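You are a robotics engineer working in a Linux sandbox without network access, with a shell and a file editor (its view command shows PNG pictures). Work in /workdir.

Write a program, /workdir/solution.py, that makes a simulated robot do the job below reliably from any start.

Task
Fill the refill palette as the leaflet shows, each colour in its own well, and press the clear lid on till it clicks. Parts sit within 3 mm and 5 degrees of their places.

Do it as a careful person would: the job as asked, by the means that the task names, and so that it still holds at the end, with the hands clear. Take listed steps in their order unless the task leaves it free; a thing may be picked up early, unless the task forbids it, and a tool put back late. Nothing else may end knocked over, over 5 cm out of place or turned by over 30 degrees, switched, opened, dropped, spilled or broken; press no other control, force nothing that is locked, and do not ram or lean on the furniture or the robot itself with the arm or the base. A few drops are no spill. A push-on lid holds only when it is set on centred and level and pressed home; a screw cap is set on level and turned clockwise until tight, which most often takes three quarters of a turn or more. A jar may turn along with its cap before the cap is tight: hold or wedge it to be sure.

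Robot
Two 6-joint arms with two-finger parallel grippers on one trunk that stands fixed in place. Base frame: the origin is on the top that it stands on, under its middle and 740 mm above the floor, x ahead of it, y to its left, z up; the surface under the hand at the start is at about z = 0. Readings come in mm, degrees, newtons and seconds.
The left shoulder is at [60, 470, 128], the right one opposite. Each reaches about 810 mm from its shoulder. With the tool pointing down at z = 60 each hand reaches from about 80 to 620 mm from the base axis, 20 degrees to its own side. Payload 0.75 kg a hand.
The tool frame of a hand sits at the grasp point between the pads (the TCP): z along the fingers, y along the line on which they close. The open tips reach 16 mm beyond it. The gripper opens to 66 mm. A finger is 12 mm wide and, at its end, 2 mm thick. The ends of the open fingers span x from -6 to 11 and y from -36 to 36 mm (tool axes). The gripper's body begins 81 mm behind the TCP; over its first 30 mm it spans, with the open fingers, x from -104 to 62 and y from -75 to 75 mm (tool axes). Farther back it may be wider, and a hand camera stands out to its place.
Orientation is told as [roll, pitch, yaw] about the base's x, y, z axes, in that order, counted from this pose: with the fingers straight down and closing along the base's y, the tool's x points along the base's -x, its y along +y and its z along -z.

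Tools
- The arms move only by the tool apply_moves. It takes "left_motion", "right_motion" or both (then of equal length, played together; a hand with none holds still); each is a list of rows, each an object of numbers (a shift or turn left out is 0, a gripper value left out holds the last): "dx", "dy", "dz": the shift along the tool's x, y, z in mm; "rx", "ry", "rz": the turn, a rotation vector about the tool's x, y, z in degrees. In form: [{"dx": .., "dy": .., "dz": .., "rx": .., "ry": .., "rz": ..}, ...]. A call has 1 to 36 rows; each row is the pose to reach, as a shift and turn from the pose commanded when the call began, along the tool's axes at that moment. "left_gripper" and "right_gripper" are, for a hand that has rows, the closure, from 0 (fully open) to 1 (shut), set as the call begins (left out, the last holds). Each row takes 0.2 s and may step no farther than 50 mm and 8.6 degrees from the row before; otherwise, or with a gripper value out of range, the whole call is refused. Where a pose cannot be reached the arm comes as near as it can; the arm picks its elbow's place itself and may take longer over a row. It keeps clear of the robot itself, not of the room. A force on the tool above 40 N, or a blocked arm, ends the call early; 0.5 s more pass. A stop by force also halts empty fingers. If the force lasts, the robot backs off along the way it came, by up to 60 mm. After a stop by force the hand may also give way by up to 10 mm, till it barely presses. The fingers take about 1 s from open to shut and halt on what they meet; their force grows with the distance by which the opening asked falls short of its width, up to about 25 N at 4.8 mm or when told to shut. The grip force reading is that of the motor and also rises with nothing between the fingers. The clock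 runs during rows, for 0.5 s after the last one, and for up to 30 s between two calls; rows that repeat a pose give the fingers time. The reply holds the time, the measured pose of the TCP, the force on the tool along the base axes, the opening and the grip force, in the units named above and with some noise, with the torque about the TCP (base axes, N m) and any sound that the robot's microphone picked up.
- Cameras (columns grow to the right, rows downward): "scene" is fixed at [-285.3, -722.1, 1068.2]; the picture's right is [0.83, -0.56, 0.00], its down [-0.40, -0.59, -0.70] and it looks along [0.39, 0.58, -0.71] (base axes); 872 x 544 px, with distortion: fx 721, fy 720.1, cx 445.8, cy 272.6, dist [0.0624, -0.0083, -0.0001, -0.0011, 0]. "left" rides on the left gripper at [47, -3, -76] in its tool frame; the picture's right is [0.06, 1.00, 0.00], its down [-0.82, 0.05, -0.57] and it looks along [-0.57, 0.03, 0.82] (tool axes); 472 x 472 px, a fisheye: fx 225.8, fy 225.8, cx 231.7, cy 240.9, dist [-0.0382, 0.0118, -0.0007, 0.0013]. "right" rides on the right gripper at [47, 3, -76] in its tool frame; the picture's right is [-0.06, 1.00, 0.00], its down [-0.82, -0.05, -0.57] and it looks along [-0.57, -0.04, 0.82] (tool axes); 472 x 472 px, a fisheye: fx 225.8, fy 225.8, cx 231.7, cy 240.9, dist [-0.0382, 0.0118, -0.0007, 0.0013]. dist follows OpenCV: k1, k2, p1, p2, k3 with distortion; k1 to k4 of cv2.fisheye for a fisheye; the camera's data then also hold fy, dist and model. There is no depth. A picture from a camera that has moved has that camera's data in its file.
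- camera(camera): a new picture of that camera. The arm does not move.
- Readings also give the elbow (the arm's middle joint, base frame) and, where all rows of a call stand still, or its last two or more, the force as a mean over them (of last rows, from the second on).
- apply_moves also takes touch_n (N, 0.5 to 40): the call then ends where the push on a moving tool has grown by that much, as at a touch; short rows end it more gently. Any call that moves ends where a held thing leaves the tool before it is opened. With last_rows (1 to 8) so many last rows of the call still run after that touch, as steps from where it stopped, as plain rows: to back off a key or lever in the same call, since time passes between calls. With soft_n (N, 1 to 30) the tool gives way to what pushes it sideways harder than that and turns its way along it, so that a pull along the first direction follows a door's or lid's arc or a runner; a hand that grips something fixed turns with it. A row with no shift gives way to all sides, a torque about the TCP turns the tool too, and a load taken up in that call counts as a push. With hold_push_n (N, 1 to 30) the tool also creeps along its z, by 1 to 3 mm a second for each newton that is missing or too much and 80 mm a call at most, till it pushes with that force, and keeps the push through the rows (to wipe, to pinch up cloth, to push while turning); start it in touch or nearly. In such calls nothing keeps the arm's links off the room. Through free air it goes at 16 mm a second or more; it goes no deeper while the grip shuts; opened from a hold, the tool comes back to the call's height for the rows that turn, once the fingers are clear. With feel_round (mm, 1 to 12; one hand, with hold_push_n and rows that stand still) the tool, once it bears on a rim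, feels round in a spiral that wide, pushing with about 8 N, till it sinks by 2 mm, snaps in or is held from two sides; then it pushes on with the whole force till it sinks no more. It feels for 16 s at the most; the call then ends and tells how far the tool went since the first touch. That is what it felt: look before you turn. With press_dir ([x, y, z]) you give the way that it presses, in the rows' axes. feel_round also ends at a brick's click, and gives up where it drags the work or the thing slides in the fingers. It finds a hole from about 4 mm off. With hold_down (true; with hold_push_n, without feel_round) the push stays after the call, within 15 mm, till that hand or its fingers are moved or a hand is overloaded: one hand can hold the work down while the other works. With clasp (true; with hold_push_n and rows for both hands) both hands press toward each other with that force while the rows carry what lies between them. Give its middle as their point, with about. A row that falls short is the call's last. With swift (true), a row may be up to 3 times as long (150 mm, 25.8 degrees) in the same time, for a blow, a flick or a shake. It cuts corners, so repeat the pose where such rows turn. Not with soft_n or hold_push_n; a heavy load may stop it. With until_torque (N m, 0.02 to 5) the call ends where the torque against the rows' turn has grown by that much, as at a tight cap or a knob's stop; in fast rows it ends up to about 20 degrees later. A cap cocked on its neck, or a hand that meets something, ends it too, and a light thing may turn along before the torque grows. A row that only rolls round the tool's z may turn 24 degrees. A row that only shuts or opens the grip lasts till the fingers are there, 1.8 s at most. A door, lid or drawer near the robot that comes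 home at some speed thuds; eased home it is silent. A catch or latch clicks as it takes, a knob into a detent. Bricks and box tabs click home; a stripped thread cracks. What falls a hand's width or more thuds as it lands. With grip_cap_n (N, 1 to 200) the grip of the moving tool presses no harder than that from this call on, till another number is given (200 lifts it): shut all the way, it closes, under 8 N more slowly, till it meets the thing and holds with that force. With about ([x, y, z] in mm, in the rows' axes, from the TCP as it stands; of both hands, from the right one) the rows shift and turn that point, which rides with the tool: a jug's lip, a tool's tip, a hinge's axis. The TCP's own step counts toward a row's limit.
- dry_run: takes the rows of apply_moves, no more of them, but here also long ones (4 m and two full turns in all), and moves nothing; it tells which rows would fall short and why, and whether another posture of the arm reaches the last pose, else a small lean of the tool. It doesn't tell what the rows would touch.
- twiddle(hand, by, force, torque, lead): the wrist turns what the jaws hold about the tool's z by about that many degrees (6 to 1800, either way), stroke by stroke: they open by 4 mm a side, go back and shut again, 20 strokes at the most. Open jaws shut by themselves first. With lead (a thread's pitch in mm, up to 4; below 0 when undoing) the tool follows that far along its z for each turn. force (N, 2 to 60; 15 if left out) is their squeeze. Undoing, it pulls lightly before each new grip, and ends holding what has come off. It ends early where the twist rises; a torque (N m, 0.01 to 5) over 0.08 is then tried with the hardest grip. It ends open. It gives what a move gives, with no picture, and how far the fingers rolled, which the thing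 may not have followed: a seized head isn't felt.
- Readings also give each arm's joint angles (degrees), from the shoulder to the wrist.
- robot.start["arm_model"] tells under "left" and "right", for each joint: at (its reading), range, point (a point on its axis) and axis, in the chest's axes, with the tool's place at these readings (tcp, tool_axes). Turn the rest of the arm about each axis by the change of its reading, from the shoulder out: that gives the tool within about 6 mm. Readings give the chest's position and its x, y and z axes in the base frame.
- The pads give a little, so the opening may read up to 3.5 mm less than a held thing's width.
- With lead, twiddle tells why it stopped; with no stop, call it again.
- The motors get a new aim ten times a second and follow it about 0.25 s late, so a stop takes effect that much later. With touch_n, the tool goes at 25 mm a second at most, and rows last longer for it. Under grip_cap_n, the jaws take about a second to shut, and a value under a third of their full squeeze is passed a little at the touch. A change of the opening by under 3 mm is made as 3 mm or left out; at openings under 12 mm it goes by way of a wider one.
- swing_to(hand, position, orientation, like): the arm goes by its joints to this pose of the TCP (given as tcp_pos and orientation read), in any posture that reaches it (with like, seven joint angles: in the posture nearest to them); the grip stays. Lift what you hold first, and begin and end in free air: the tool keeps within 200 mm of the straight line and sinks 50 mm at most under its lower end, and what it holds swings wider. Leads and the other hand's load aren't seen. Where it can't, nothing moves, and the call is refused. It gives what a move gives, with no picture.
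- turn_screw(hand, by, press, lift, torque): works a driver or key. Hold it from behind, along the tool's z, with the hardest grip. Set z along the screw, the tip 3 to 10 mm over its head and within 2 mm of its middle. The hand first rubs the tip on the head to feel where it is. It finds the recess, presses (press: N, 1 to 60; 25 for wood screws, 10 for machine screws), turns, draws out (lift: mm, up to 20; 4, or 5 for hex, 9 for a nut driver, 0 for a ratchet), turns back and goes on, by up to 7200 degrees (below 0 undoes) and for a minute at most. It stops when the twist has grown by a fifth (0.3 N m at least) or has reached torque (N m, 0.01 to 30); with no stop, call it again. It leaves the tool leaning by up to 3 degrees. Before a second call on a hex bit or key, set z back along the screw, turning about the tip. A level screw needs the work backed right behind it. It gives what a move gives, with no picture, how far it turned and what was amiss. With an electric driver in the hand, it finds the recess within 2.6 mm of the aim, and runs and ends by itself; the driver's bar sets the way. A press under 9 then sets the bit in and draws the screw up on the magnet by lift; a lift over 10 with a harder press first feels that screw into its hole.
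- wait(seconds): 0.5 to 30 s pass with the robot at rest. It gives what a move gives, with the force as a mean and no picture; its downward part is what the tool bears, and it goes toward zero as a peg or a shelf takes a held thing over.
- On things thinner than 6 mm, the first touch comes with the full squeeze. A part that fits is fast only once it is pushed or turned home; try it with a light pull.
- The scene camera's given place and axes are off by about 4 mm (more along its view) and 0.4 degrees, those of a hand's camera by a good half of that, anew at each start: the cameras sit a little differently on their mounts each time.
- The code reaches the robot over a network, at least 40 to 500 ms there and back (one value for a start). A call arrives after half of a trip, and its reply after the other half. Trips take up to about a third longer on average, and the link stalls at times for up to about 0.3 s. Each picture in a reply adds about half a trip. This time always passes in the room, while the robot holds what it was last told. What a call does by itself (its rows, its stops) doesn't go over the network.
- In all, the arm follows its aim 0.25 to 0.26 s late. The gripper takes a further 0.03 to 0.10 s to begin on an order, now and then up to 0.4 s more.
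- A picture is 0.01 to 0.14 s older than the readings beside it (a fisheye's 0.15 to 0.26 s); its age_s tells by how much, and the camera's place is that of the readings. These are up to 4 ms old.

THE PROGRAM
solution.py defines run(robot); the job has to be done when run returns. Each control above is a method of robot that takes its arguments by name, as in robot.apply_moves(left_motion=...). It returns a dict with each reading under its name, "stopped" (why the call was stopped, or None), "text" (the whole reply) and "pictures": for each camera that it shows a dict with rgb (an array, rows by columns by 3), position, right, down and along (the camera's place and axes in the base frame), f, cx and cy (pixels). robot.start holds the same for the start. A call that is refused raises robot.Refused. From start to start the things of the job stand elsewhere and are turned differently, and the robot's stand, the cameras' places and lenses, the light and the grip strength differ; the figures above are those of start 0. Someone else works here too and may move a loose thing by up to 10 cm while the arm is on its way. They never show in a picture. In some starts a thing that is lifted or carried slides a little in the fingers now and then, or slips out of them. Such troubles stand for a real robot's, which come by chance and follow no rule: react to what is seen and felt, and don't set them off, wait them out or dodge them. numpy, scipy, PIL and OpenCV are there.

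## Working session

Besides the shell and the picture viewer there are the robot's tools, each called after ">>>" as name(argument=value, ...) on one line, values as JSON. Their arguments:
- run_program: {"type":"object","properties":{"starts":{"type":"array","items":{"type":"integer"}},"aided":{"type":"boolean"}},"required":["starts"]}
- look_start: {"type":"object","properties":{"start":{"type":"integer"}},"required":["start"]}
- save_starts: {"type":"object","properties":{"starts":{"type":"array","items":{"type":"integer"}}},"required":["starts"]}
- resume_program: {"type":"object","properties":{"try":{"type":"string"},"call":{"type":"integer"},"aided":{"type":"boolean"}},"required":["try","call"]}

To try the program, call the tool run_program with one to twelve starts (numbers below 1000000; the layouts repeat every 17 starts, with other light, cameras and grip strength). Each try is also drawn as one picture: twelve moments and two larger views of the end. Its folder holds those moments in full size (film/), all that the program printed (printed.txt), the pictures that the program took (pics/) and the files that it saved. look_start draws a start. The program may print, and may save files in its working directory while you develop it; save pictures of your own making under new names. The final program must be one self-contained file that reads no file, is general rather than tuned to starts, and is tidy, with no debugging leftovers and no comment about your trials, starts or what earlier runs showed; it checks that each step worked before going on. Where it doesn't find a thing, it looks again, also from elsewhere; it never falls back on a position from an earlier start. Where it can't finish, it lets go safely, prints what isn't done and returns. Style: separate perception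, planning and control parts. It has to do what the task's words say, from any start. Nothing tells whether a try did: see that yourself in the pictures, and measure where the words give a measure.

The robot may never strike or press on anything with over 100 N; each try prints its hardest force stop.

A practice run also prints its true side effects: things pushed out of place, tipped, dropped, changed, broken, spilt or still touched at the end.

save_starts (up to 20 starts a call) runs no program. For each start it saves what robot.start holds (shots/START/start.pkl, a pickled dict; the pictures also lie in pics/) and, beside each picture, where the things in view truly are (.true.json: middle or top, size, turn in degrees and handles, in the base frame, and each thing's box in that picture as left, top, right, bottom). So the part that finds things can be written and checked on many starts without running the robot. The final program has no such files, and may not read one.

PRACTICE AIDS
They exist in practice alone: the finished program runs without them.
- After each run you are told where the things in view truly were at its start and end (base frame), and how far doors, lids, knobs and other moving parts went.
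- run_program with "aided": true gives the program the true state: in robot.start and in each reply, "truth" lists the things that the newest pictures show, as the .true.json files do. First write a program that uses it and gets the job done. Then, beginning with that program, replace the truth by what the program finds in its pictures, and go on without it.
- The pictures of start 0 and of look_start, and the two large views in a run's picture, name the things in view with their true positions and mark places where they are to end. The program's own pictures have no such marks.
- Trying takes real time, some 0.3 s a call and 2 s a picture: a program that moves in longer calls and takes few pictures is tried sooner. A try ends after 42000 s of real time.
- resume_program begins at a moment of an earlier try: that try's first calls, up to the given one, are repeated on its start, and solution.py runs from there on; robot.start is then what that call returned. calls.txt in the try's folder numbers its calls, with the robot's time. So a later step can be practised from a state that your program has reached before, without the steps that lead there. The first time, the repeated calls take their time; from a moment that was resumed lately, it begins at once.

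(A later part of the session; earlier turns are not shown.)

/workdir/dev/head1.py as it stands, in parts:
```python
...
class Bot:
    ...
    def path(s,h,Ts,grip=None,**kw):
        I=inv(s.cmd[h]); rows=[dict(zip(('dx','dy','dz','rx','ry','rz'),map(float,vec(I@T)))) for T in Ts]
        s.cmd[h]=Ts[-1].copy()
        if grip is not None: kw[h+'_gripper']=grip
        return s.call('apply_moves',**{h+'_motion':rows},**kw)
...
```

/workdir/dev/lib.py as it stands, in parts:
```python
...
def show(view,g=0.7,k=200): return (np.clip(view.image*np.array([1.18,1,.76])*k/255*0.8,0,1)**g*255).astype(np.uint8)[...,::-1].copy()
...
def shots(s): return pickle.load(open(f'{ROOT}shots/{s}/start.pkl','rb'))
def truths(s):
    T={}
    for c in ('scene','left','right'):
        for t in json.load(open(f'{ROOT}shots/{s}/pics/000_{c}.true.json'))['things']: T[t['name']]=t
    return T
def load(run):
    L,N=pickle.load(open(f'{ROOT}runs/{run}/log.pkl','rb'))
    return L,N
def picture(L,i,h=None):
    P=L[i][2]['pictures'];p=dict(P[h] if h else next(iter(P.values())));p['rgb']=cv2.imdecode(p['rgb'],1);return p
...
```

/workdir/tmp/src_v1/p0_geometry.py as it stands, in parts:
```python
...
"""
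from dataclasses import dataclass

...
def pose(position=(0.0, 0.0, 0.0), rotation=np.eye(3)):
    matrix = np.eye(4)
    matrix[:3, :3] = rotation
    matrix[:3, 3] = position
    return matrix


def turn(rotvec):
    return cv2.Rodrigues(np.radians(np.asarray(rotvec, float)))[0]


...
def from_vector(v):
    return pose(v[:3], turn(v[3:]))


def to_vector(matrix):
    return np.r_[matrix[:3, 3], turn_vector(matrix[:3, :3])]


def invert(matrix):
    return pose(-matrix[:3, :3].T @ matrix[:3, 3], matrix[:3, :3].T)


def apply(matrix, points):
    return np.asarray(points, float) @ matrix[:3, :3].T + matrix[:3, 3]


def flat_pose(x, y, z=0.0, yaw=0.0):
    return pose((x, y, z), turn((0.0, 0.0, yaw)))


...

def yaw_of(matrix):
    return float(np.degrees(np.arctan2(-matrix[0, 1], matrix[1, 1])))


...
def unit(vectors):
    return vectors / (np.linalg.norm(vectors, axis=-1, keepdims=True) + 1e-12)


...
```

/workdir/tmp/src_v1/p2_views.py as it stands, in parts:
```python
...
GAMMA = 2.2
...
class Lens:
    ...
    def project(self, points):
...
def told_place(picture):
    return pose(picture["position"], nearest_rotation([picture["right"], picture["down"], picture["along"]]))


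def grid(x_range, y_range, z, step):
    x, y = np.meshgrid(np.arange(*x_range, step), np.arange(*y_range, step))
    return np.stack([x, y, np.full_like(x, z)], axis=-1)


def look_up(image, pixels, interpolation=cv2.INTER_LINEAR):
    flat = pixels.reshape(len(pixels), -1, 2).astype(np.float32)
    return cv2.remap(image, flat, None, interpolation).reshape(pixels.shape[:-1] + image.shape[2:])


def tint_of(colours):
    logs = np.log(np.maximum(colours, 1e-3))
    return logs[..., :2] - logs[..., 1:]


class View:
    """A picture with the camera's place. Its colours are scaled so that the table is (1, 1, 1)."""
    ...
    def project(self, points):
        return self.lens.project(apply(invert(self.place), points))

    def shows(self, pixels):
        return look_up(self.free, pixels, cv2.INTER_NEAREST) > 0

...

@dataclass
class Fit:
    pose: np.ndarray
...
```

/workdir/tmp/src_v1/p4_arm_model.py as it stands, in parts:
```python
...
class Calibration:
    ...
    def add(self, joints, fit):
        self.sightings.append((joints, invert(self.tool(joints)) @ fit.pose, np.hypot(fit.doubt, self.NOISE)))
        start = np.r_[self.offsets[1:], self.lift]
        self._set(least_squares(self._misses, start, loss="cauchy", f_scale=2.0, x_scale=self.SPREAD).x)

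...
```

View /workdir/tmp/a.png

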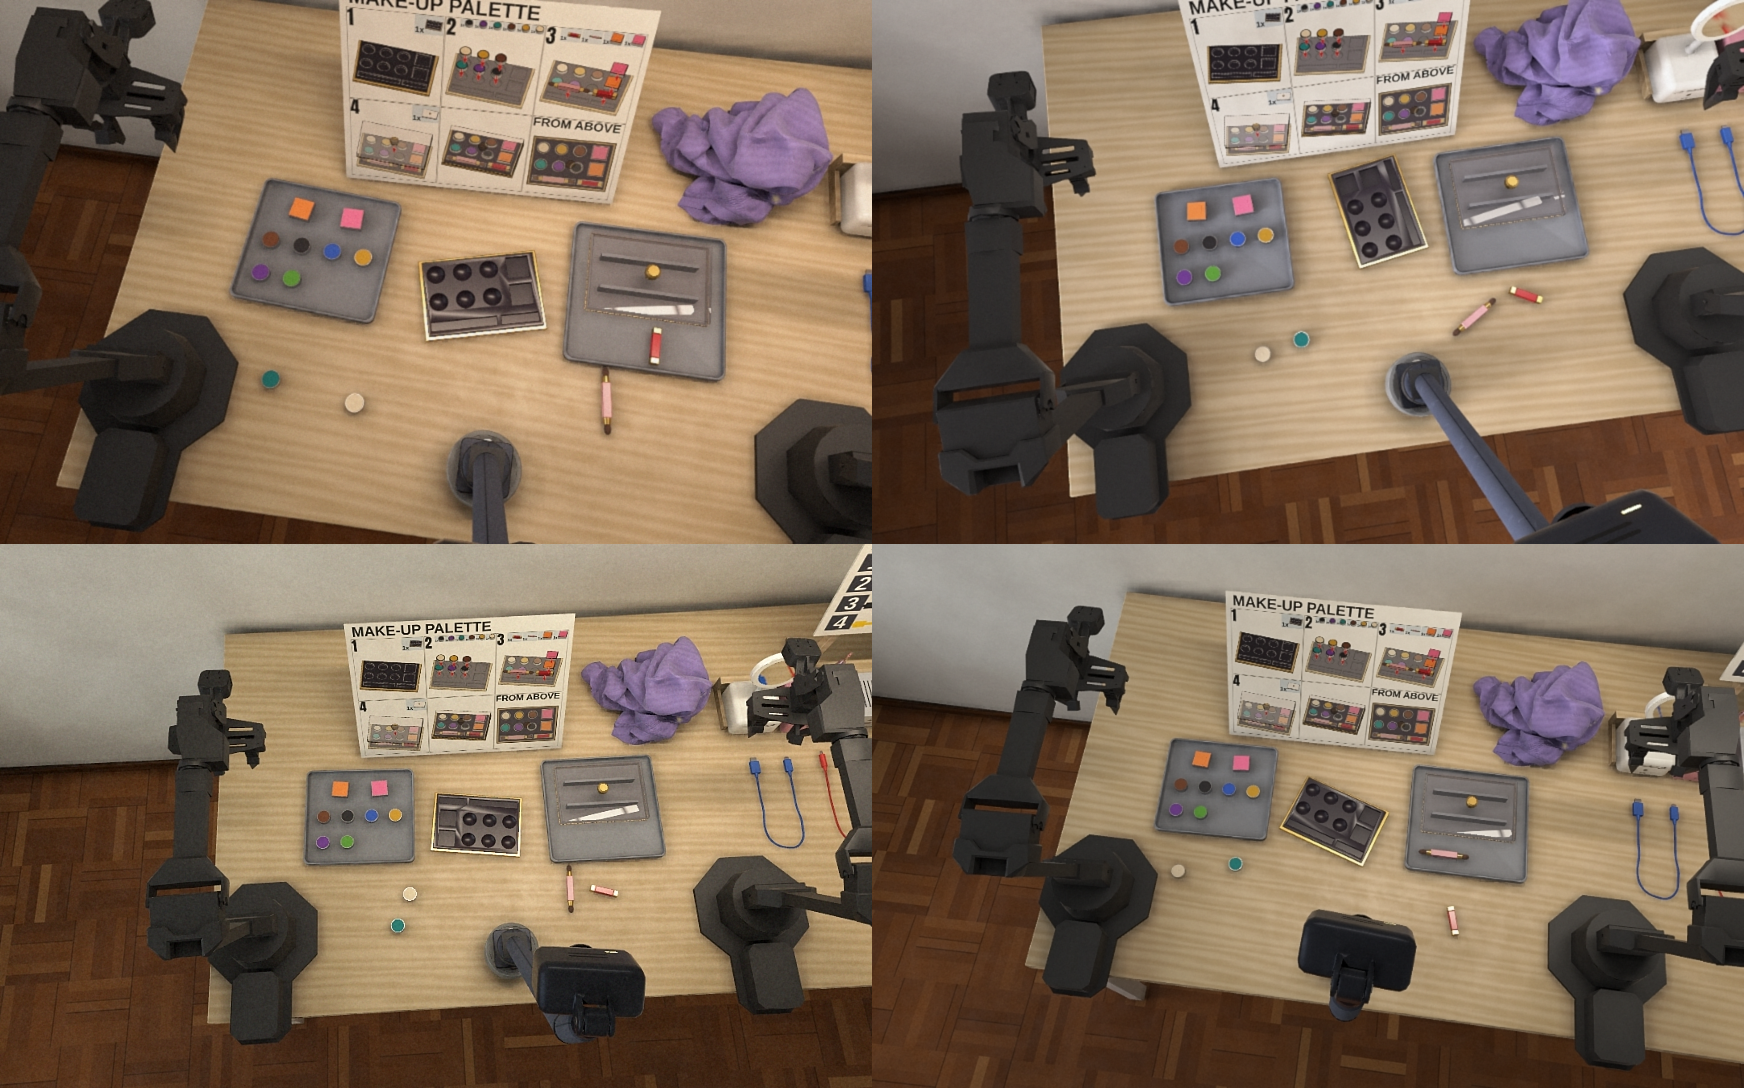

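```bash
cd /workdir && cat > src/p1_shapes.py <<'E'
# ======================================================================================
# Shapes of the things. A thing's frame lies in the middle of its underside, x along its length.
# ======================================================================================


@dataclass(frozen=True)
class Shape:
    half: tuple        # half length and half width
    height: float
    period: float      # turn after which it looks the same; 0 if it is round
    face: tuple        # half length and half width of the coloured top
    face_depth: float  # how far the colour reaches down the long sides
    grip_width: float
    grip_depth: float  # how far the fingertips reach down it
    seat_depth: float  # how far it sinks below the palette's top


@dataclass(frozen=True)
class Well:
    shape: Shape
    x: float
    y: float


@dataclass(frozen=True)
class Kind:
    name: str
    shape: Shape
    colours: tuple     # as shares of the table's red, green and blue; several where it shines
    bloom: float = 0.0  # share by which it looks larger when its face can't be told from its rim


ROUND_PAN = Shape((13.0, 13.0), 13.0, 0.0, (12.0, 12.0), 0.5, 26.0, 6.0, 6.0)
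SQUARE_PAN = Shape((16.0, 16.0), 13.0, 90.0, (15.0, 15.0), 0.5, 32.0, 6.0, 6.0)
BRUSH = Shape((48.0, 6.0), 12.0, 180.0, (24.75, 6.0), 12.0, 12.0, 6.0, 4.0)
GLOSS = Shape((27.0, 6.0), 12.0, 180.0, (18.0, 6.0), 12.0, 12.0, 6.0, 4.0)
LID = Shape((89.0, 62.0), 39.0, 180.0, (11.0, 11.0), 10.0, 22.5, 12.0, 6.0)

REFILLS = (
    Kind("cream eyeshadow", ROUND_PAN, ((1.15, 1.22, 1.33),), bloom=0.09),
    Kind("gold eyeshadow", ROUND_PAN, ((1.0, 0.86, 0.37),)),
    Kind("brown eyeshadow", ROUND_PAN, ((0.55, 0.385, 0.34),)),
    Kind("teal eyeshadow", ROUND_PAN, ((0.21, 0.71, 0.9),)),
    Kind("purple eyeshadow", ROUND_PAN, ((0.55, 0.36, 1.05),)),
    Kind("black eyeshadow", ROUND_PAN, ((0.255, 0.28, 0.36),)),
    Kind("blue eyeshadow", ROUND_PAN, ((0.3, 0.53, 1.37),)),
    Kind("green eyeshadow", ROUND_PAN, ((0.48, 0.88, 0.45),)),
    Kind("pink blusher", SQUARE_PAN, ((1.21, 0.68, 1.17),)),
    Kind("orange blusher", SQUARE_PAN, ((1.2, 0.78, 0.5),)),
    Kind("brush", BRUSH, ((1.1, 0.9, 1.18), (1.16, 1.1, 1.38))),
    Kind("lip gloss", GLOSS, ((0.88, 0.22, 0.34), (0.95, 0.42, 0.56), (1.05, 0.65, 0.84))),
)
CLEAR_LID = Kind("clear lid", LID, ((0.8, 0.7, 0.35), (1.2, 1.2, 0.9), (1.3, 1.5, 1.9)))

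PALETTE_HALF = (90.0, 63.0)
INSERT_HALF = (85.0, 58.0)
LEDGE_HEIGHT = 8.0
PALETTE_HEIGHT = 14.0
WELL_PLAY = 1.5
WELLS = ([Well(ROUND_PAN, x, y) for y in (36.0, -7.0) for x in (-65.0, -25.0, 15.0)]
         + [Well(SQUARE_PAN, 59.0, 36.0), Well(SQUARE_PAN, 59.0, -7.0),
            Well(BRUSH, -31.0, -44.0), Well(GLOSS, 52.0, -44.0)])
LID_WELL = Well(LID, 0.0, 0.0)
LID_INSIDE_HALF = (86.0, 59.0)
LID_LINE_HEIGHT = 3.0
TRAY_FLOOR = 4.0

# The leaflet's frame lies in the middle of its lower edge, with y up the page and z towards the reader.
LEAFLET_HALF = (210.0, 152.5)
LEAFLET_SLOPE = 60.0
DIAGRAM_CENTRE = (137.0, 63.0, 0.0)     # of the view from above
DIAGRAM_SCALE = 0.688

FULL_OPENING = 66.0
FINGERTIP = np.array([3.0, 0.0, 17.4])
# Seen from the hand's camera, with y counted outward from the finger's inner face.
FINGER_SILHOUETTE = np.array([[14.04, 13.48, -10.0], [8.35, 2.38, 17.37], [7.5, 0.0, 17.37],
                              [-1.25, 0.0, 17.37], [-14.9, 3.78, -20.0]])
FINGER_COVER = np.array([[10.0, -0.7, 18.3], [-2.5, -0.7, 18.3], [-26.0, 4.5, -45.0], [-26.0, 4.5, -70.0],
                         [-10.0, 70.0, -70.0], [19.0, 70.0, -35.0], [19.0, 25.0, -25.0], [15.5, 13.0, -10.0]])


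@dataclass(frozen=True)
class Mark:
    """How an edge shows, going outward: as a step or a thin line towards a colour, or as the end of a face."""
    style: str
    cue: tuple
    least: float


WELL_RIM = Mark("step", (0.33, 0.33, 0.33), 0.012)
INSERT_SIDE = Mark("step", (1.0, 0.0, 0.0), 0.02)
BASE_SIDE = Mark("step", (-0.6, 0.0, 1.0), 0.012)
FINGER_SIDE = Mark("step", (0.33, 0.33, 0.33), 0.04)
LID_WALL = Mark("step", (-0.33, -0.33, -0.33), 0.008)
GOLD_LINE = Mark("line", (1.0, 0.0, -0.8), 0.008)
PAPER_END = Mark("step", (0.0, 0.0, -1.0), 0.03)
PRINT_END = Mark("step", (0.0, 0.0, 1.0), 0.1)
FACE_END = Mark("face", (), 0.012)


@dataclass
class Edges:
    """Points on edges that run anticlockwise round a face."""
    points: np.ndarray
    tangents: np.ndarray
    mark: Mark

    def only(self, keep):
        return Edges(self.points[keep], self.tangents[keep], self.mark)

    def moved(self, placed):
        return Edges(apply(placed, self.points), self.tangents @ placed[:3, :3].T, self.mark)

    def facing(self, eye):
        """How far the eye is outside each edge."""
        return np.sum((eye - self.points) * np.cross(self.tangents, (0.0, 0.0, 1.0)), axis=1)

    def dropped(self, eye, depth):
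        """The silhouette of a block: where a side is in view, its lower edge bounds it."""
        points = self.points.copy()
        points[self.facing(eye) > 0, 2] -= depth
        return Edges(points, self.tangents, self.mark)


def box_corners(centre, half):
    return np.array(centre) + np.array([[-1, -1, 0], [1, -1, 0], [1, 1, 0], [-1, 1, 0]]) * (*half, 0.0)


def line_edges(first, last, mark, spacing, margin):
    length = np.linalg.norm(last - first)
    along = np.linspace(margin, length - margin, max(2, int((length - 2 * margin) / spacing) + 1))
    tangents = np.tile((last - first) / length, (len(along), 1))
    return Edges(first + tangents * along[:, None], tangents, mark)


def box_edges(centre, half, mark, spacing, margin):
    """The four sides of a rectangle, beginning with a short one."""
    corners = box_corners(centre, half)
    return [line_edges(corners[i - 1], corners[i], mark, spacing, margin) for i in range(4)]


def circle_edges(centre, radius, mark, count):
    angles = (np.arange(count) + 0.5) * 2 * np.pi / count
    outward = np.stack([np.cos(angles), np.sin(angles), np.zeros(count)], axis=1)
    return [Edges(np.array(centre) + radius * outward, np.cross((0.0, 0.0, 1.0), outward), mark)]


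def face_edges(eye, shape, spacing=1.5):
    centre = (0.0, 0.0, shape.height)
    if not shape.period:
        rim, = circle_edges(centre, shape.face[0], FACE_END, int(6 * shape.face[0] / spacing))
        return [rim.dropped(eye, shape.face_depth)]
    ends = box_edges(centre, shape.face, FACE_END, spacing * shape.face[1] / shape.face[0], 1.5)[::2]
    sides = box_edges(centre, shape.face, FACE_END, spacing, 1.5)[1::2]
    return ends + [side.dropped(eye, shape.face_depth) for side in sides]


def well_edges(well):
    centre, half = (well.x, well.y, PALETTE_HEIGHT), np.add(well.shape.half, WELL_PLAY)
    if not well.shape.period:
        return circle_edges(centre, half[0], WELL_RIM, 24)
    return box_edges(centre, half, WELL_RIM, 4.0, 3.0)


def insert_edges(eye):
    sides = box_edges((0.0, 0.0, PALETTE_HEIGHT), INSERT_HALF, INSERT_SIDE, 4.0, 4.0)
    return [side.dropped(eye, PALETTE_HEIGHT - LEDGE_HEIGHT) for side in sides]


def palette_edges(eye, empty_wells, seated):
    """The palette's outline, its empty wells, and the (shape, pose) of the parts in the others."""
    edges = insert_edges(eye)
    for side in box_edges((0.0, 0.0, LEDGE_HEIGHT), PALETTE_HALF, BASE_SIDE, 4.0, 4.0):
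        hidden_width = -side.facing(eye)[0] * (PALETTE_HEIGHT - LEDGE_HEIGHT) / max(eye[2] - PALETTE_HEIGHT, 1.0)
        if hidden_width < PALETTE_HALF[0] - INSERT_HALF[0] - 1.5:
            edges.append(side.dropped(eye, LEDGE_HEIGHT))
    for well in empty_wells:
        edges += well_edges(well)
    for shape, placed in seated:
        edges += [side.moved(placed) for side in face_edges(apply(invert(placed), eye), shape, 4.0)]
    return edges


def lid_edges():
    return (box_edges((0.0, 0.0, LID_LINE_HEIGHT), LID.half, GOLD_LINE, 3.0, 4.0)
            + box_edges((0.0, 0.0, 0.0), LID_INSIDE_HALF, LID_WALL, 3.0, 4.0))


def leaflet_edges(margin=0.0):
    return box_edges((0.0, LEAFLET_HALF[1], 0.0), np.add(LEAFLET_HALF, margin), PAPER_END, 15.0, 15.0 + margin)


def finger_edges(opening):
    corners = FINGER_SILHOUETTE + (0.0, opening / 2, 0.0)
    mirrored = corners * (1, -1, 1)
    lines = []
    for first, last, spacing, margin in ((0, 1, 1.9, 4.5), (2, 3, 0.85, 1.3), (3, 4, 2.1, 6.0)):
        lines.append(line_edges(corners[first], corners[last], FINGER_SIDE, spacing, margin))
        lines.append(line_edges(mirrored[last], mirrored[first], FINGER_SIDE, spacing, margin))
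    return lines
E
python3 - <<'E'
s=open('/workdir/src/p2_views.py').read()
i=s.index("@dataclass\nclass Fit:")
s=s[:i].rstrip('\n')+'''

    def without(self, outline):
        """The same view, blind to whatever lies within these points."""
        view = copy.copy(self)
        view.free = self.free.copy()
        hull = cv2.convexHull(np.round(self.project(outline)).astype(np.int32))
        cv2.fillPoly(view.free, [hull], 0)
        return view


@dataclass
class Fit:
    pose: np.ndarray
    count: int          # number of edge points that lie on an edge of the picture
    support: float      # their share of those in view
    shares: list        # the same for each of the edges
    doubt: np.ndarray   # standard deviation of the shifts and turns along the thing's own axes


def contrast(profiles, mark):
    """How strongly the mark shows along each profile, but for six samples at either end."""
    if mark.style == "face":
        distance = np.linalg.norm(profiles - profiles[:, :3].mean(axis=1, keepdims=True), axis=-1)
        first_change = np.clip(1.3 - distance[:, :-12] / (distance[:, 12:] + 1e-3), 0.0, 1.0)
        return (distance[:, 8:-4] - distance[:, 4:-8]) * first_change
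    signal = profiles @ np.array(mark.cue, np.float32)
    if mark.style == "line":
        return signal[:, 6:-6] - np.maximum(signal[:, :-12], signal[:, 12:])
    return signal[:, 8:-4] - signal[:, 4:-8]


def find_edges(view, edges, reach):
    """Search across each edge point. Gives the pixels found, the directions, and which are in view and found."""
    pixels = view.project(edges.points)
    along = unit(view.project(edges.points + 0.1 * edges.tangents) - pixels)
    across = np.stack([-along[:, 1], along[:, 0]], axis=1)
    step = 0.25
    offsets = np.arange(-reach - 7 * step, reach + 7.5 * step, step)
    line = pixels[:, None] + across[:, None] * offsets[None, :, None]
    profiles = sum(look_up(view.image, line + side * along[:, None]) for side in (-1, 0, 1)) / 3
    offsets, rows = offsets[6:-6], np.arange(len(pixels))
    seen = contrast(profiles, edges.mark)
    peak = np.argmax(seen * (1 - 0.4 * (offsets / reach) ** 2), axis=1).clip(1, len(offsets) - 2)
    strong = seen[rows, peak] > edges.mark.least
    # Blur mixes light, so the edge lies where the change is steepest once the picture's gamma is undone.
    light = contrast(profiles ** GAMMA, edges.mark)
    for _ in range(4):
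        peak = (peak + np.argmax([light[rows, peak + i] for i in (-1, 0, 1)], axis=0) - 1).clip(1, len(offsets) - 2)
    before, top, after = (light[rows, peak + i] for i in (-1, 0, 1))
    offset = offsets[peak] + step * np.clip(0.5 * (before - after) / np.minimum(before - 2 * top + after, -1e-9), -1, 1)
    found = pixels + across * offset[:, None]
    in_view = view.shows(pixels)
    return found, across, in_view, in_view & view.shows(found) & strong & (np.abs(offset) < reach)


def fit_edges(view, edges_for, guess, spread, reaches, expected=None):
    """Move a thing from the guessed pose till its edges lie on those of the picture.

    edges_for gives the edges as seen from an eye in the thing's frame; spread is the standard deviation
    of its pose about the expected one; reaches are the search widths, in pixels, of the rounds.
    """
    expected = guess if expected is None else expected
    state, weight = to_vector(invert(expected) @ guess), 1 / np.asarray(spread, float) ** 2
    for reach in reaches:
        placed = expected @ from_vector(state)
        model = edges_for(apply(invert(placed), view.eye))
        points = np.vstack([edges.points for edges in model])
        searches = [find_edges(view, edges.moved(placed), reach) for edges in model]
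        found, across, in_view, good = (np.concatenate(column) for column in zip(*searches))

        def misses(v):
            return np.sum((view.project(apply(expected @ from_vector(v), points)) - found) * across, axis=1)

        tolerance = max(0.4, reach / 4)
        slope = np.stack([misses(state + d) - misses(state) for d in 0.01 * np.eye(6)], axis=1) / 0.01
        for _ in range(6):
            miss = misses(state)
            trust = good / (1 + (miss / tolerance) ** 2) / (2 * tolerance) ** 2
            information = slope.T @ (slope * trust[:, None]) + np.diag(weight)
            state = state - np.linalg.solve(information, slope.T @ (trust * miss) + weight * state)
    met = good & (np.abs(misses(state)) < 0.7)
    owner = np.repeat(np.arange(len(model)), [len(edges.points) for edges in model])
    shares = np.bincount(owner, met) / np.maximum(np.bincount(owner, in_view), 1)
    return Fit(expected @ from_vector(state), int(met.sum()), met.sum() / max(in_view.sum(), 1), list(shares),
               np.sqrt(np.diag(np.linalg.inv(information))))


def find_mount(picture, told_mount, opening):
    """The camera's true place on the hand, from the fingers in its picture; None if they don't show well."""
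    view = View(picture, told_place(picture))
    at_camera = pose(told_mount[:3, 3])
    model = [edges.moved(invert(at_camera)) for edges in finger_edges(opening)]
    guess = view.place @ invert(told_mount) @ at_camera
    fit = fit_edges(view, lambda eye: model, guess, (2.5, 2.5, 3.0, 0.4, 0.4, 0.4), (14, 10, 6, 3, 2, 2))
    return at_camera @ invert(fit.pose) @ view.place if fit.support > 0.7 else None
'''
open('/workdir/src/p2_views.py','w').write(s)
s=open('/workdir/src/p0_geometry.py').read()
s=s.replace("from dataclasses import dataclass","import copy\nfrom dataclasses import dataclass")
s=s.replace('''def yaw_of(matrix):''','''def levelled(matrix, z):
    return flat_pose(*matrix[:2, 3], z, yaw_of(matrix))


def yaw_of(matrix):''')
open('/workdir/src/p0_geometry.py','w').write(s)
E
cat > src/p3_finding.py <<'E'
# ======================================================================================
# Perception: finding and measuring the things
# ======================================================================================

# Standard deviations of a pose (shifts, then turns) before a picture is fitted.
ANYHOW = (30.0, 30.0, 15.0, 5.0, 5.0, 10.0)
ON_TABLE = (15.0, 15.0, 3.0, 0.5, 0.5, 10.0)
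LYING = (6.0, 6.0, 6.0, 0.5, 0.5, 8.0)
IN_HAND = (4.0, 1.5, 6.0, 1.0, 3.0, 3.0)
AT_REST = (5.0, 5.0, 1.0, 0.2, 0.2, 3.0)

SIZE_DOUBT = 0.8            # of a height that is told from a thing's apparent size
WOOD = ((1.0, 1.0, 1.0),)
PRINT_HAZE = np.array([0.13, 0.14, 0.17])    # what the leaflet's drawing of the lid adds to the colours
PRINT_STRENGTH = 0.72


def about(centre, radius):
    return (centre[0] - radius, centre[0] + radius), (centre[1] - radius, centre[1] + radius)


def stencil(half, yaw, step, margin=0.0, is_round=False):
    """A thing's footprint, grown by the margin, as a kernel for a map with this step."""
    reach = int(np.ceil((np.hypot(*half) + 12.0) / step))
    x, y = np.meshgrid(*[np.arange(-reach, reach + 1) * step] * 2)
    along, across = np.abs(np.stack([x, y], axis=-1) @ turn((0.0, 0.0, yaw))[:2, :2]).transpose(2, 0, 1)
    outside = np.hypot(x, y) - half[0] if is_round else np.maximum(along - half[0], across - half[1])
    return np.clip((margin - outside) / step + 0.5, 0.0, 1.0).astype(np.float32)


def covered_mean(values, seen, kernel):
    """Mean of the values in view under the kernel, and the share of it that is in view."""
    kernel = kernel / kernel.sum()
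    share = cv2.filter2D(seen, -1, kernel, borderType=cv2.BORDER_CONSTANT)
    return cv2.filter2D(values * seen, -1, kernel, borderType=cv2.BORDER_CONSTANT) / np.maximum(share, 1e-3), share


def best_matches(like, seen, points, half, yaws, border, count, is_round=False):
    """Places where a footprint is like the thing and its border is not: (score, x, y, yaw), best first."""
    step = points[0, 1, 0] - points[0, 0, 0]
    like, seen = like.astype(np.float32), seen.astype(np.float32)
    scores = []
    for yaw in yaws:
        inside, inside_share = covered_mean(like, seen, stencil(half, yaw, step, -1.0, is_round))
        ring = stencil(half, yaw, step, border, is_round) - stencil(half, yaw, step, 1.0, is_round)
        around, around_share = covered_mean(like, seen, ring)
        scores.append((inside - around) * np.clip(np.minimum(inside_share, around_share) / 0.5, 0.0, 1.0) ** 2)
    best, best_yaw = np.max(scores, axis=0), np.argmax(scores, axis=0)
    matches = []
    for _ in range(count):
        index = np.unravel_index(np.argmax(best), best.shape)
        if best[index] <= 0:
            break
        matches.append((float(best[index]), points[index][0], points[index][1], yaws[best_yaw[index]]))
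        best[np.linalg.norm(points - points[index], axis=-1) < max(min(half), 12.0)] = 0.0
    return matches


def likeness(view, colours, references, shade=0.55):
    """From 0 to 1, how like one of the references each colour is; shade counts less than glare."""
    def features(values):
        level = values.mean(axis=-1, keepdims=True)
        return tint_of(values + 0.01 + 0.05 * level), np.log(level[..., 0] + 0.05)

    tint, level = features(colours)
    scores = []
    for reference in references:
        own_tint, own_level = features(np.minimum(reference, view.brightest))
        tint_miss = np.linalg.norm(tint - own_tint, axis=-1) / (0.045 + 0.2 * np.linalg.norm(own_tint))
        level_miss = (level - own_level) / np.where(level < own_level, shade, 0.2)
        scores.append(np.exp(-0.5 * (tint_miss ** 2 + level_miss ** 2)))
    return np.max(scores, axis=0)


def bare_table(view, area):
    """Points of the table, and how far each is from anything that isn't bare wood in this view."""
    step = 3.0
    points = grid(*area, 0.0, step)
    colours, seen = view.colours(points)
    bare = cv2.medianBlur(np.uint8(seen & (likeness(view, colours, WOOD, shade=1.0) > 0.1)), 3)
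    return points, step * cv2.distanceTransform(np.pad(bare, 1), cv2.DIST_L2, 3)[1:-1, 1:-1]


def track_palette(view, guess, contents, spread):
    return fit_edges(view, lambda eye: palette_edges(eye, *contents), guess, spread, (5, 3, 2, 2), levelled(guess, 0.0))


def search_palette(view, area, contents, spread):
    """The palette anywhere in the area, either way round; None if nothing there fits."""
    points = grid(*area, PALETTE_HEIGHT - 3.0, 3.0)
    colours, seen = view.colours(points)
    darkness = np.clip((0.6 - colours[..., 0]) / 0.25, 0.0, 1.0)
    fits = []
    for score, x, y, yaw in best_matches(darkness, seen, points, INSERT_HALF, np.arange(0, 180, 4), 11.0, 2):
        if score > 0.15:
            rough = fit_edges(view, insert_edges, flat_pose(x, y, 0.0, yaw), spread, (20, 14, 9, 6, 4)).pose
            for half_turn in (0.0, 180.0):
                fits.append(track_palette(view, rough @ flat_pose(0.0, 0.0, 0.0, half_turn), contents, spread))
    best = max(fits, key=lambda fit: fit.count, default=None)
    return best if best is not None and best.support > 0.45 and best.count > 80 else None


def follow_palette(view, last, contents, spread=AT_REST):
    """The palette where it last lay, or else nearby; None if it doesn't show."""
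    fits = [track_palette(view, last, contents, spread)]
    if fits[0].support < 0.65:
        found = search_palette(view, about(last[:3, 3], 230.0), contents, np.maximum(spread, (15, 15, 0, 0, 0, 8)))
        fits += [] if found is None else [found]
    best = max(fits, key=lambda fit: fit.count)
    return best if best.support > 0.45 and best.count > 60 else None


def face_colours(view, shape, placed):
    x, y = np.meshgrid(*(np.linspace(-0.55, 0.55, 7) * half for half in shape.face))
    colours, seen = view.colours(apply(placed, np.stack([x, y, np.full_like(x, shape.height)], axis=-1)))
    return colours[seen]


def track_part(view, kind, guess, spread, reaches=(4, 3, 2, 2)):
    """The part near the guessed pose; None unless its outline, and a refill's colour, show there."""
    if kind.shape is LID:
        fit = fit_edges(view, lambda eye: lid_edges(), guess, spread, reaches)
        return fit if fit.support > 0.33 and fit.count > 70 else None
    fit = fit_edges(view, lambda eye: face_edges(eye, kind.shape), guess, spread, reaches)
    colours = face_colours(view, kind.shape, fit.pose)
    if len(colours) < 10 or likeness(view, colours, kind.colours, shade=1.5).mean() < 0.25:
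        return None
    return fit if fit.support > 0.5 and fit.count >= 12 else None


def part_matches(view, kind, area, floor, count):
    """Places where the part's top might lie, by its colour: (score, pose), best first."""
    shape = kind.shape
    points = grid(*area, floor + shape.height - shape.face_depth / 3, 1.5)
    colours, seen = view.colours(points)
    is_round = shape in (ROUND_PAN, LID)
    yaws = np.zeros(1) if is_round else np.arange(0.0, shape.period, 10.0)
    matches = best_matches(likeness(view, colours, kind.colours), seen, points, shape.face, yaws, 7.0, count, is_round)
    return [(score, flat_pose(x, y, floor, yaw)) for score, x, y, yaw in matches if score > 0.12]


def lid_about_knob(view, placed):
    """The pose turned so that most of the lid's rim shows."""
    def showing(turned):
        return sum(find_edges(view, edges.moved(turned), 2.5)[3].sum() for edges in lid_edges()[:4])

    return max((placed @ flat_pose(0.0, 0.0, 0.0, yaw) for yaw in range(0, 180, 2)), key=showing)


def search_part(view, kind, area, floor, allowed):
    """The part anywhere in the area, lying at about this height; None if it doesn't show."""
    best_score, best = 0.0, None
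    for score, guess in part_matches(view, kind, area, floor, 5):
        if score > best_score and allowed(guess):
            guess = lid_about_knob(view, guess) if kind.shape is LID else guess
            fit = track_part(view, kind, guess, LYING, (5, 4, 3, 2, 2))
            both_ends_show = fit is not None and (kind.shape not in (BRUSH, GLOSS) or min(fit.shares[:2]) > 0.3)
            if both_ends_show and score * fit.support > best_score:
                best_score, best = score * fit.support, fit
    return best


def at_height(view, shape, placed, z):
    """The pose, slid along the line of sight to this height."""
    ray = apply(placed, (0.0, 0.0, LID_LINE_HEIGHT if shape is LID else shape.height)) - view.eye
    return pose(ray * (z - placed[2, 3]) / ray[2]) @ placed


def near_height(view, kind, placed, z):
    """The pose, slid as near to the expected height as the part's apparent size allows."""
    lowest = placed[2, 3] - SIZE_DOUBT - kind.bloom * (view.eye[2] - placed[2, 3])
    return at_height(view, kind.shape, placed, np.clip(z, lowest, placed[2, 3] + SIZE_DOUBT))


def stands_on_wood(view, shape, placed):
    around = box_edges((0.0, 0.0, 0.0), np.add(shape.half, 7.0), None, 3.0, 0.0)
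    colours, seen = view.colours(apply(placed, np.vstack([side.points for side in around])))
    return np.sum(seen & (likeness(view, colours, WOOD, shade=1.5) > 0.1)) > 0.4 * seen.sum()


def crossing(sights, shape):
    """Where the part stands, from the (eye, pose) of two views: where their lines of sight to its top meet."""
    eyes = np.array([eye for eye, _ in sights])
    rays = unit(np.array([apply(placed, (0.0, 0.0, shape.height)) for _, placed in sights]) - eyes)
    across = np.eye(3) - rays[:, :, None] * rays[:, None, :]
    top = np.linalg.solve(across.sum(axis=0), np.einsum("nij,nj->i", across, eyes))
    rotation = sights[-1][1][:3, :3]
    return pose(top - rotation[:, 2] * shape.height, rotation)


def search_leaflet(view, area):
    """The leaflet with its lower edge anywhere in the area, facing the robot; None if it doesn't show."""
    step = 10.0
    feet = grid(*area, 0.0, step).reshape(-1, 1, 3)
    inside, outside = (np.vstack([side.points[::2] for side in leaflet_edges(margin)]) for margin in (-step, step))
    best_score, best = 0.0, None
    for yaw in range(-126, -53, 3):
        facing = pose(rotation=turn((0.0, 0.0, yaw)) @ turn((LEAFLET_SLOPE, 0.0, 0.0)))
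        (paper, seen), (beyond, seen_too) = (view.colours(feet + apply(facing, ring)) for ring in (inside, outside))
        scores = np.sum(np.clip(paper[..., 2] - beyond[..., 2], -0.2, 0.2) * seen * seen_too, axis=1)
        if scores.max() > best_score:
            best_score, best = scores.max(), pose(feet[np.argmax(scores), 0]) @ facing
    if best is None:
        return None
    fit = fit_edges(view, lambda eye: leaflet_edges(), best, (10.0, 5.0, 10.0, 1.0, 3.0, 1.0), (10, 7, 4, 3, 2))
    return fit if fit.support > 0.45 and fit.count > 20 else None


def read_leaflet(view, leaflet):
    """Which refill the view from above shows in each well; None if it isn't clear."""
    frame = box_edges((0.0, 0.0, 0.0), np.multiply(PALETTE_HALF, DIAGRAM_SCALE), PRINT_END, 4.0, 4.0)
    fit = fit_edges(view, lambda eye: frame, leaflet @ pose(DIAGRAM_CENTRE), (6.0, 6.0, 6.0, 1.0, 1.0, 2.0), (9, 6, 4, 2))
    margin = box_edges((0.0, 0.0, 0.0), np.multiply(PALETTE_HALF, DIAGRAM_SCALE) + 6.0, None, 4.0, 0.0)
    paper, seen = view.colours(apply(fit.pose, np.vstack([side.points for side in margin])))
    if fit.support < 0.6 or seen.mean() < 0.6:
        return None
    light = np.median(paper[seen].mean(axis=1))
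    misses = np.full((len(WELLS), len(REFILLS)), 9.0)
    for row, well in enumerate(WELLS):
        spots = grid(*about((well.x, well.y), 0.5 * well.shape.face[1]), 0.0, 1.0)
        colours, seen = view.colours(apply(fit.pose, spots * DIAGRAM_SCALE))
        if seen.mean() < 0.4:
            return None
        printed = np.median(colours[seen], axis=0) / light
        for column, kind in enumerate(REFILLS):
            if kind.shape is well.shape:
                misses[row, column] = np.linalg.norm(printed - PRINT_HAZE - PRINT_STRENGTH * np.array(kind.colours[0]))
    rows, columns = linear_sum_assignment(misses)
    if misses[rows, columns].max() > 0.3 or np.any(columns != misses.argmin(axis=1)):
        return None
    return [REFILLS[column] for column in columns]
E
cat > dev/x1.py <<'E'
# leaflet search and reading on all scene pictures
import sys;sys.path.insert(0,'/workdir/dev')
from lib import *
import time
AREA=((330.,560.),(-150.,260.))
V=[]
for s in range(17):
    p=shots(s)['pictures']['scene'];V.append((f'shot{s}',s,View(p,told_place(p))))
for r in ('013_start1','013_start5','013_start8','013_start12','012_start7'):
    L,N=load(r);s=int(r.split('start')[1])
    i=[j for j,l in enumerate(L) if l[0]=='camera'][0];p=picture(L,i);V.append((r,s,View(p,told_place(p))))
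    for i,k,d in N:
        if k=='leaflet': V.append((r+'hand',s,View(picture(L,i),d['place'],d['mount'],d['opening'])))
P=[]
for n,s,v in V:
    t0=time.time();f=search_leaflet(v,AREA);t=truths(s).get('palette leaflet')
    if f is None: print(n,'none');continue
    r=read_leaflet(v,f.pose)
    c=apply(f.pose,(0,0,0));yaw=np.degrees(np.arctan2(f.pose[1,0],f.pose[0,0]))
    print(n,c,round(yaw,1),t and (t['centre'][0]-96,t['centre'][1],t['yaw']),round(f.support,2),f.count,r and [k.name[:3] for k in r],round(time.time()-t0,1))
    if 'start' in n:
        frame=box_edges((0,0,0),np.multiply(PALETTE_HALF,DIAGRAM_SCALE),PRINT_END,4,4)
        g=fit_edges(v,lambda e:frame,f.pose@pose(DIAGRAM_CENTRE),(6,6,6,1,1,2),(9,6,4,2));print('    diag',to_vector(invert(f.pose)@g.pose),round(g.support,2))
        m=box_edges((0,0,0),np.multiply(PALETTE_HALF,DIAGRAM_SCALE)+6,None,4,0);pa,sn=v.colours(apply(g.pose,np.vstack([x.points for x in m])));li=np.median(pa[sn].mean(1))
        P.append([np.median(v.colours(apply(g.pose,grid(*about((w.x,w.y),.5*w.shape.face[1]),0,1.)*DIAGRAM_SCALE))[0].reshape(-1,3),0)/li for w in WELLS])
P=np.array(P);ks=[REFILLS[i] for i in (0,1,2,3,4,5,8,9,10,11)];R=np.array([k.colours[0] for k in ks]);M=np.median(P,0)
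for k,m,sd in zip(ks,M,P.std(0)): print(k.name,k.colours[0],m,sd)
A=np.c_[R.reshape(-1),np.tile(np.eye(3),(10,1))];x=np.linalg.lstsq(A,M.reshape(-1),rcond=None)[0];print(x,np.linalg.norm((A@x).reshape(10,3)-M,axis=1))
E
mv src/p5_planning.py tmp/p5_old.py; python3 dev/x1.py
```

```text
shot0 [427.42  69.25  -3.2 ] -88.8 (419.0, 60.0, -90.0) 0.87 80 None 0.2
shot1 [417.42  59.31   7.24] -89.6 (424.0, 62.0, -88.0) 0.74 53 None 0.2
shot2 [411.78 119.99  -6.25] -88.8 (418.0, 115.0, -89.0) 0.86 79 None 0.2
shot3 [425.35  60.7    7.84] -90.0 None 1.0 58 None 0.2
shot4 [416.73  80.02   6.32] -91.9 None 1.0 60 ['cre', 'gol', 'bro', 'tea', 'pur', 'bla', 'pin', 'ora', 'bru', 'lip'] 0.2
shot5 [409.64  66.34   0.3 ] -89.8 (421.0, 69.0, -89.0) 0.77 47 None 0.2
shot6 [415.24 131.98  -6.9 ] -87.5 None 1.0 80 None 0.2
shot7 [425.47  72.64   2.32] -89.2 (416.0, 76.0, -89.0) 0.82 75 None 0.2
shot8 [417.62  57.79   3.03] -90.4 (419.0, 60.0, -90.0) 0.67 47 None 0.2
shot9 [435.    60.17   7.03] -89.4 (419.0, 60.0, -90.0) 0.83 68 None 0.2
shot10 [418.07  53.99  -1.57] -90.2 None 1.0 92 ['cre', 'gol', 'bro', 'tea', 'pur', 'bla', 'pin', 'ora', 'bru', 'lip'] 0.2
shot11 [408.8   95.15  -4.45] -90.8 None 0.98 90 ['cre', 'gol', 'bro', 'tea', 'pur', 'bla', 'pin', 'ora', 'bru', 'lip'] 0.2
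shot12 [418.24  71.16  -7.55] -90.3 (418.0, 66.0, -90.0) 0.84 77 None 0.2
shot13 [426.45 118.82  -5.86] -89.9 (421.0, 121.0, -90.0) 0.8 74 None 0.1
shot14 [427.5   67.15   8.01] -89.6 (419.0, 60.0, -90.0) 0.87 80 ['cre', 'gol', 'bro', 'tea', 'pur', 'bla', 'pin', 'ora', 'bru', 'lip'] 0.2
shot15 [424.75  51.56   3.14] -89.3 None 0.99 86 None 0.2
shot16 [419.72  42.56   2.79] -89.4 (415.0, 46.0, -90.0) 0.88 76 None 0.2
013_start1 [420.19  58.48   5.38] -88.5 (424.0, 62.0, -88.0) 0.96 69 ['cre', 'gol', 'bro', 'tea', 'pur', 'bla', 'pin', 'ora', 'bru', 'lip'] 0.2
    diag [134.91  64.62   0.04  -1.25   0.1    0.  ] 1.0
013_start1hand [430.42  60.69   2.59] -90.1 (424.0, 62.0, -88.0) 0.95 57 ['cre', 'gol', 'bro', 'tea', 'pur', 'bla', 'pin', 'ora', 'bru', 'lip'] 0.2
    diag [143.1   65.5    2.24  -0.35   0.07  -0.02] 1.0
013_start1hand [428.39  51.26   2.53] -89.8 (424.0, 62.0, -88.0) 0.98 55 ['cre', 'gol', 'bro', 'tea', 'pur', 'bla', 'pin', 'ora', 'bru', 'lip'] 0.2
    diag [133.4   65.22   1.8   -0.45  -0.04  -0.04] 1.0
013_start5 [409.71  66.28   1.19] -89.5 (421.0, 69.0, -89.0) 1.0 61 ['cre', 'gol', 'bro', 'tea', 'pur', 'bla', 'pin', 'ora', 'bru', 'lip'] 0.2
    diag [134.27  63.37  -0.49  -0.4   -0.05   0.03] 1.0
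013_start5hand [409.58  75.18   4.41] -88.8 (421.0, 69.0, -89.0) 1.0 61 ['cre', 'gol', 'bro', 'tea', 'pur', 'bla', 'pin', 'ora', 'bru', 'lip'] 0.2
    diag [133.31  64.46   0.45  -0.12  -0.31   0.19] 1.0
013_start5hand [411.27  74.97   2.06] -88.9 (421.0, 69.0, -89.0) 0.96 54 ['cre', 'gol', 'bro', 'tea', 'pur', 'bla', 'pin', 'ora', 'bru', 'lip'] 0.2
    diag [133.51  65.22   1.91  -0.45  -0.14   0.03] 1.0
013_start8 [417.43  57.94   3.65] -90.3 (419.0, 60.0, -90.0) 1.0 70 ['cre', 'gol', 'bro', 'tea', 'pur', 'bla', 'pin', 'ora', 'bru', 'lip'] 0.2
    diag [134.78  64.31  -0.26  -1.3    0.15  -0.05] 1.0
013_start8hand [409.94  64.93   4.45] -89.3 (419.0, 60.0, -90.0) 0.98 58 ['cre', 'gol', 'bro', 'tea', 'pur', 'bla', 'pin', 'ora', 'bru', 'lip'] 0.2
    diag [133.31  64.43   0.94  -0.23  -0.14   0.12] 1.0
013_start8hand [412.04  64.04   0.38] -89.7 (419.0, 60.0, -90.0) 0.98 55 ['cre', 'gol', 'bro', 'tea', 'pur', 'bla', 'pin', 'ora', 'bru', 'lip'] 0.2
    diag [133.37  65.68   2.25  -0.61  -0.16   0.07] 1.0
013_start12 [418.45  71.15  -7.69] -90.3 (418.0, 66.0, -90.0) 1.0 92 ['cre', 'gol', 'bro', 'tea', 'pur', 'bla', 'pin', 'ora', 'bru', 'lip'] 0.1
    diag [134.31  64.69   0.21  -0.75   0.1   -0.36] 0.98
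013_start12hand [424.7   68.19   4.69] -89.6 (418.0, 66.0, -90.0) 1.0 60 ['cre', 'gol', 'bro', 'tea', 'pur', 'bla', 'pin', 'ora', 'bru', 'lip'] 0.2
    diag [133.42  64.29   0.68  -0.16  -0.26   0.15] 1.0
013_start12hand [424.63  68.52   2.67] -89.6 (418.0, 66.0, -90.0) 0.95 54 ['cre', 'gol', 'bro', 'tea', 'pur', 'bla', 'pin', 'ora', 'bru', 'lip'] 0.2
    diag [133.48  64.96   1.65  -0.31  -0.14   0.06] 1.0
012_start7 [425.45  72.62   2.56] -89.2 (416.0, 76.0, -89.0) 0.99 91 ['cre', 'gol', 'bro', 'tea', 'pur', 'bla', 'pin', 'ora', 'bru', 'lip'] 0.2
    diag [134.61  64.9    0.68  -1.08   0.09  -0.05] 1.0
cream eyeshadow (1.15, 1.22, 1.33) [0.85 0.9  0.97] [0.02 0.02 0.03]
gold eyeshadow (1.0, 0.86, 0.37) [0.78 0.71 0.45] [0.01 0.01 0.01]
brown eyeshadow (0.55, 0.385, 0.34) [0.51 0.41 0.41] [0.01 0.01 0.01]
teal eyeshadow (0.21, 0.71, 0.9) [0.3  0.64 0.77] [0.01 0.02 0.04]
purple eyeshadow (0.55, 0.36, 1.05) [0.52 0.42 0.85] [0.02 0.01 0.04]
black eyeshadow (0.255, 0.28, 0.36) [0.31 0.34 0.42] [0.01 0.01 0.02]
pink blusher (1.21, 0.68, 1.17) [0.85 0.58 0.84] [0.01 0.01 0.03]
orange blusher (1.2, 0.78, 0.5) [0.84 0.63 0.49] [0.01 0.02 0.02]
brush (1.1, 0.9, 1.18) [0.78 0.71 0.87] [0.02 0.01 0.03]
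lip gloss (0.88, 0.22, 0.34) [0.68 0.33 0.44] [0.03 0.01 0.01]
[0.56 0.19 0.21 0.23] [0.02 0.04 0.02 0.05 0.04 0.04 0.05 0.03 0.03 0.02]
```

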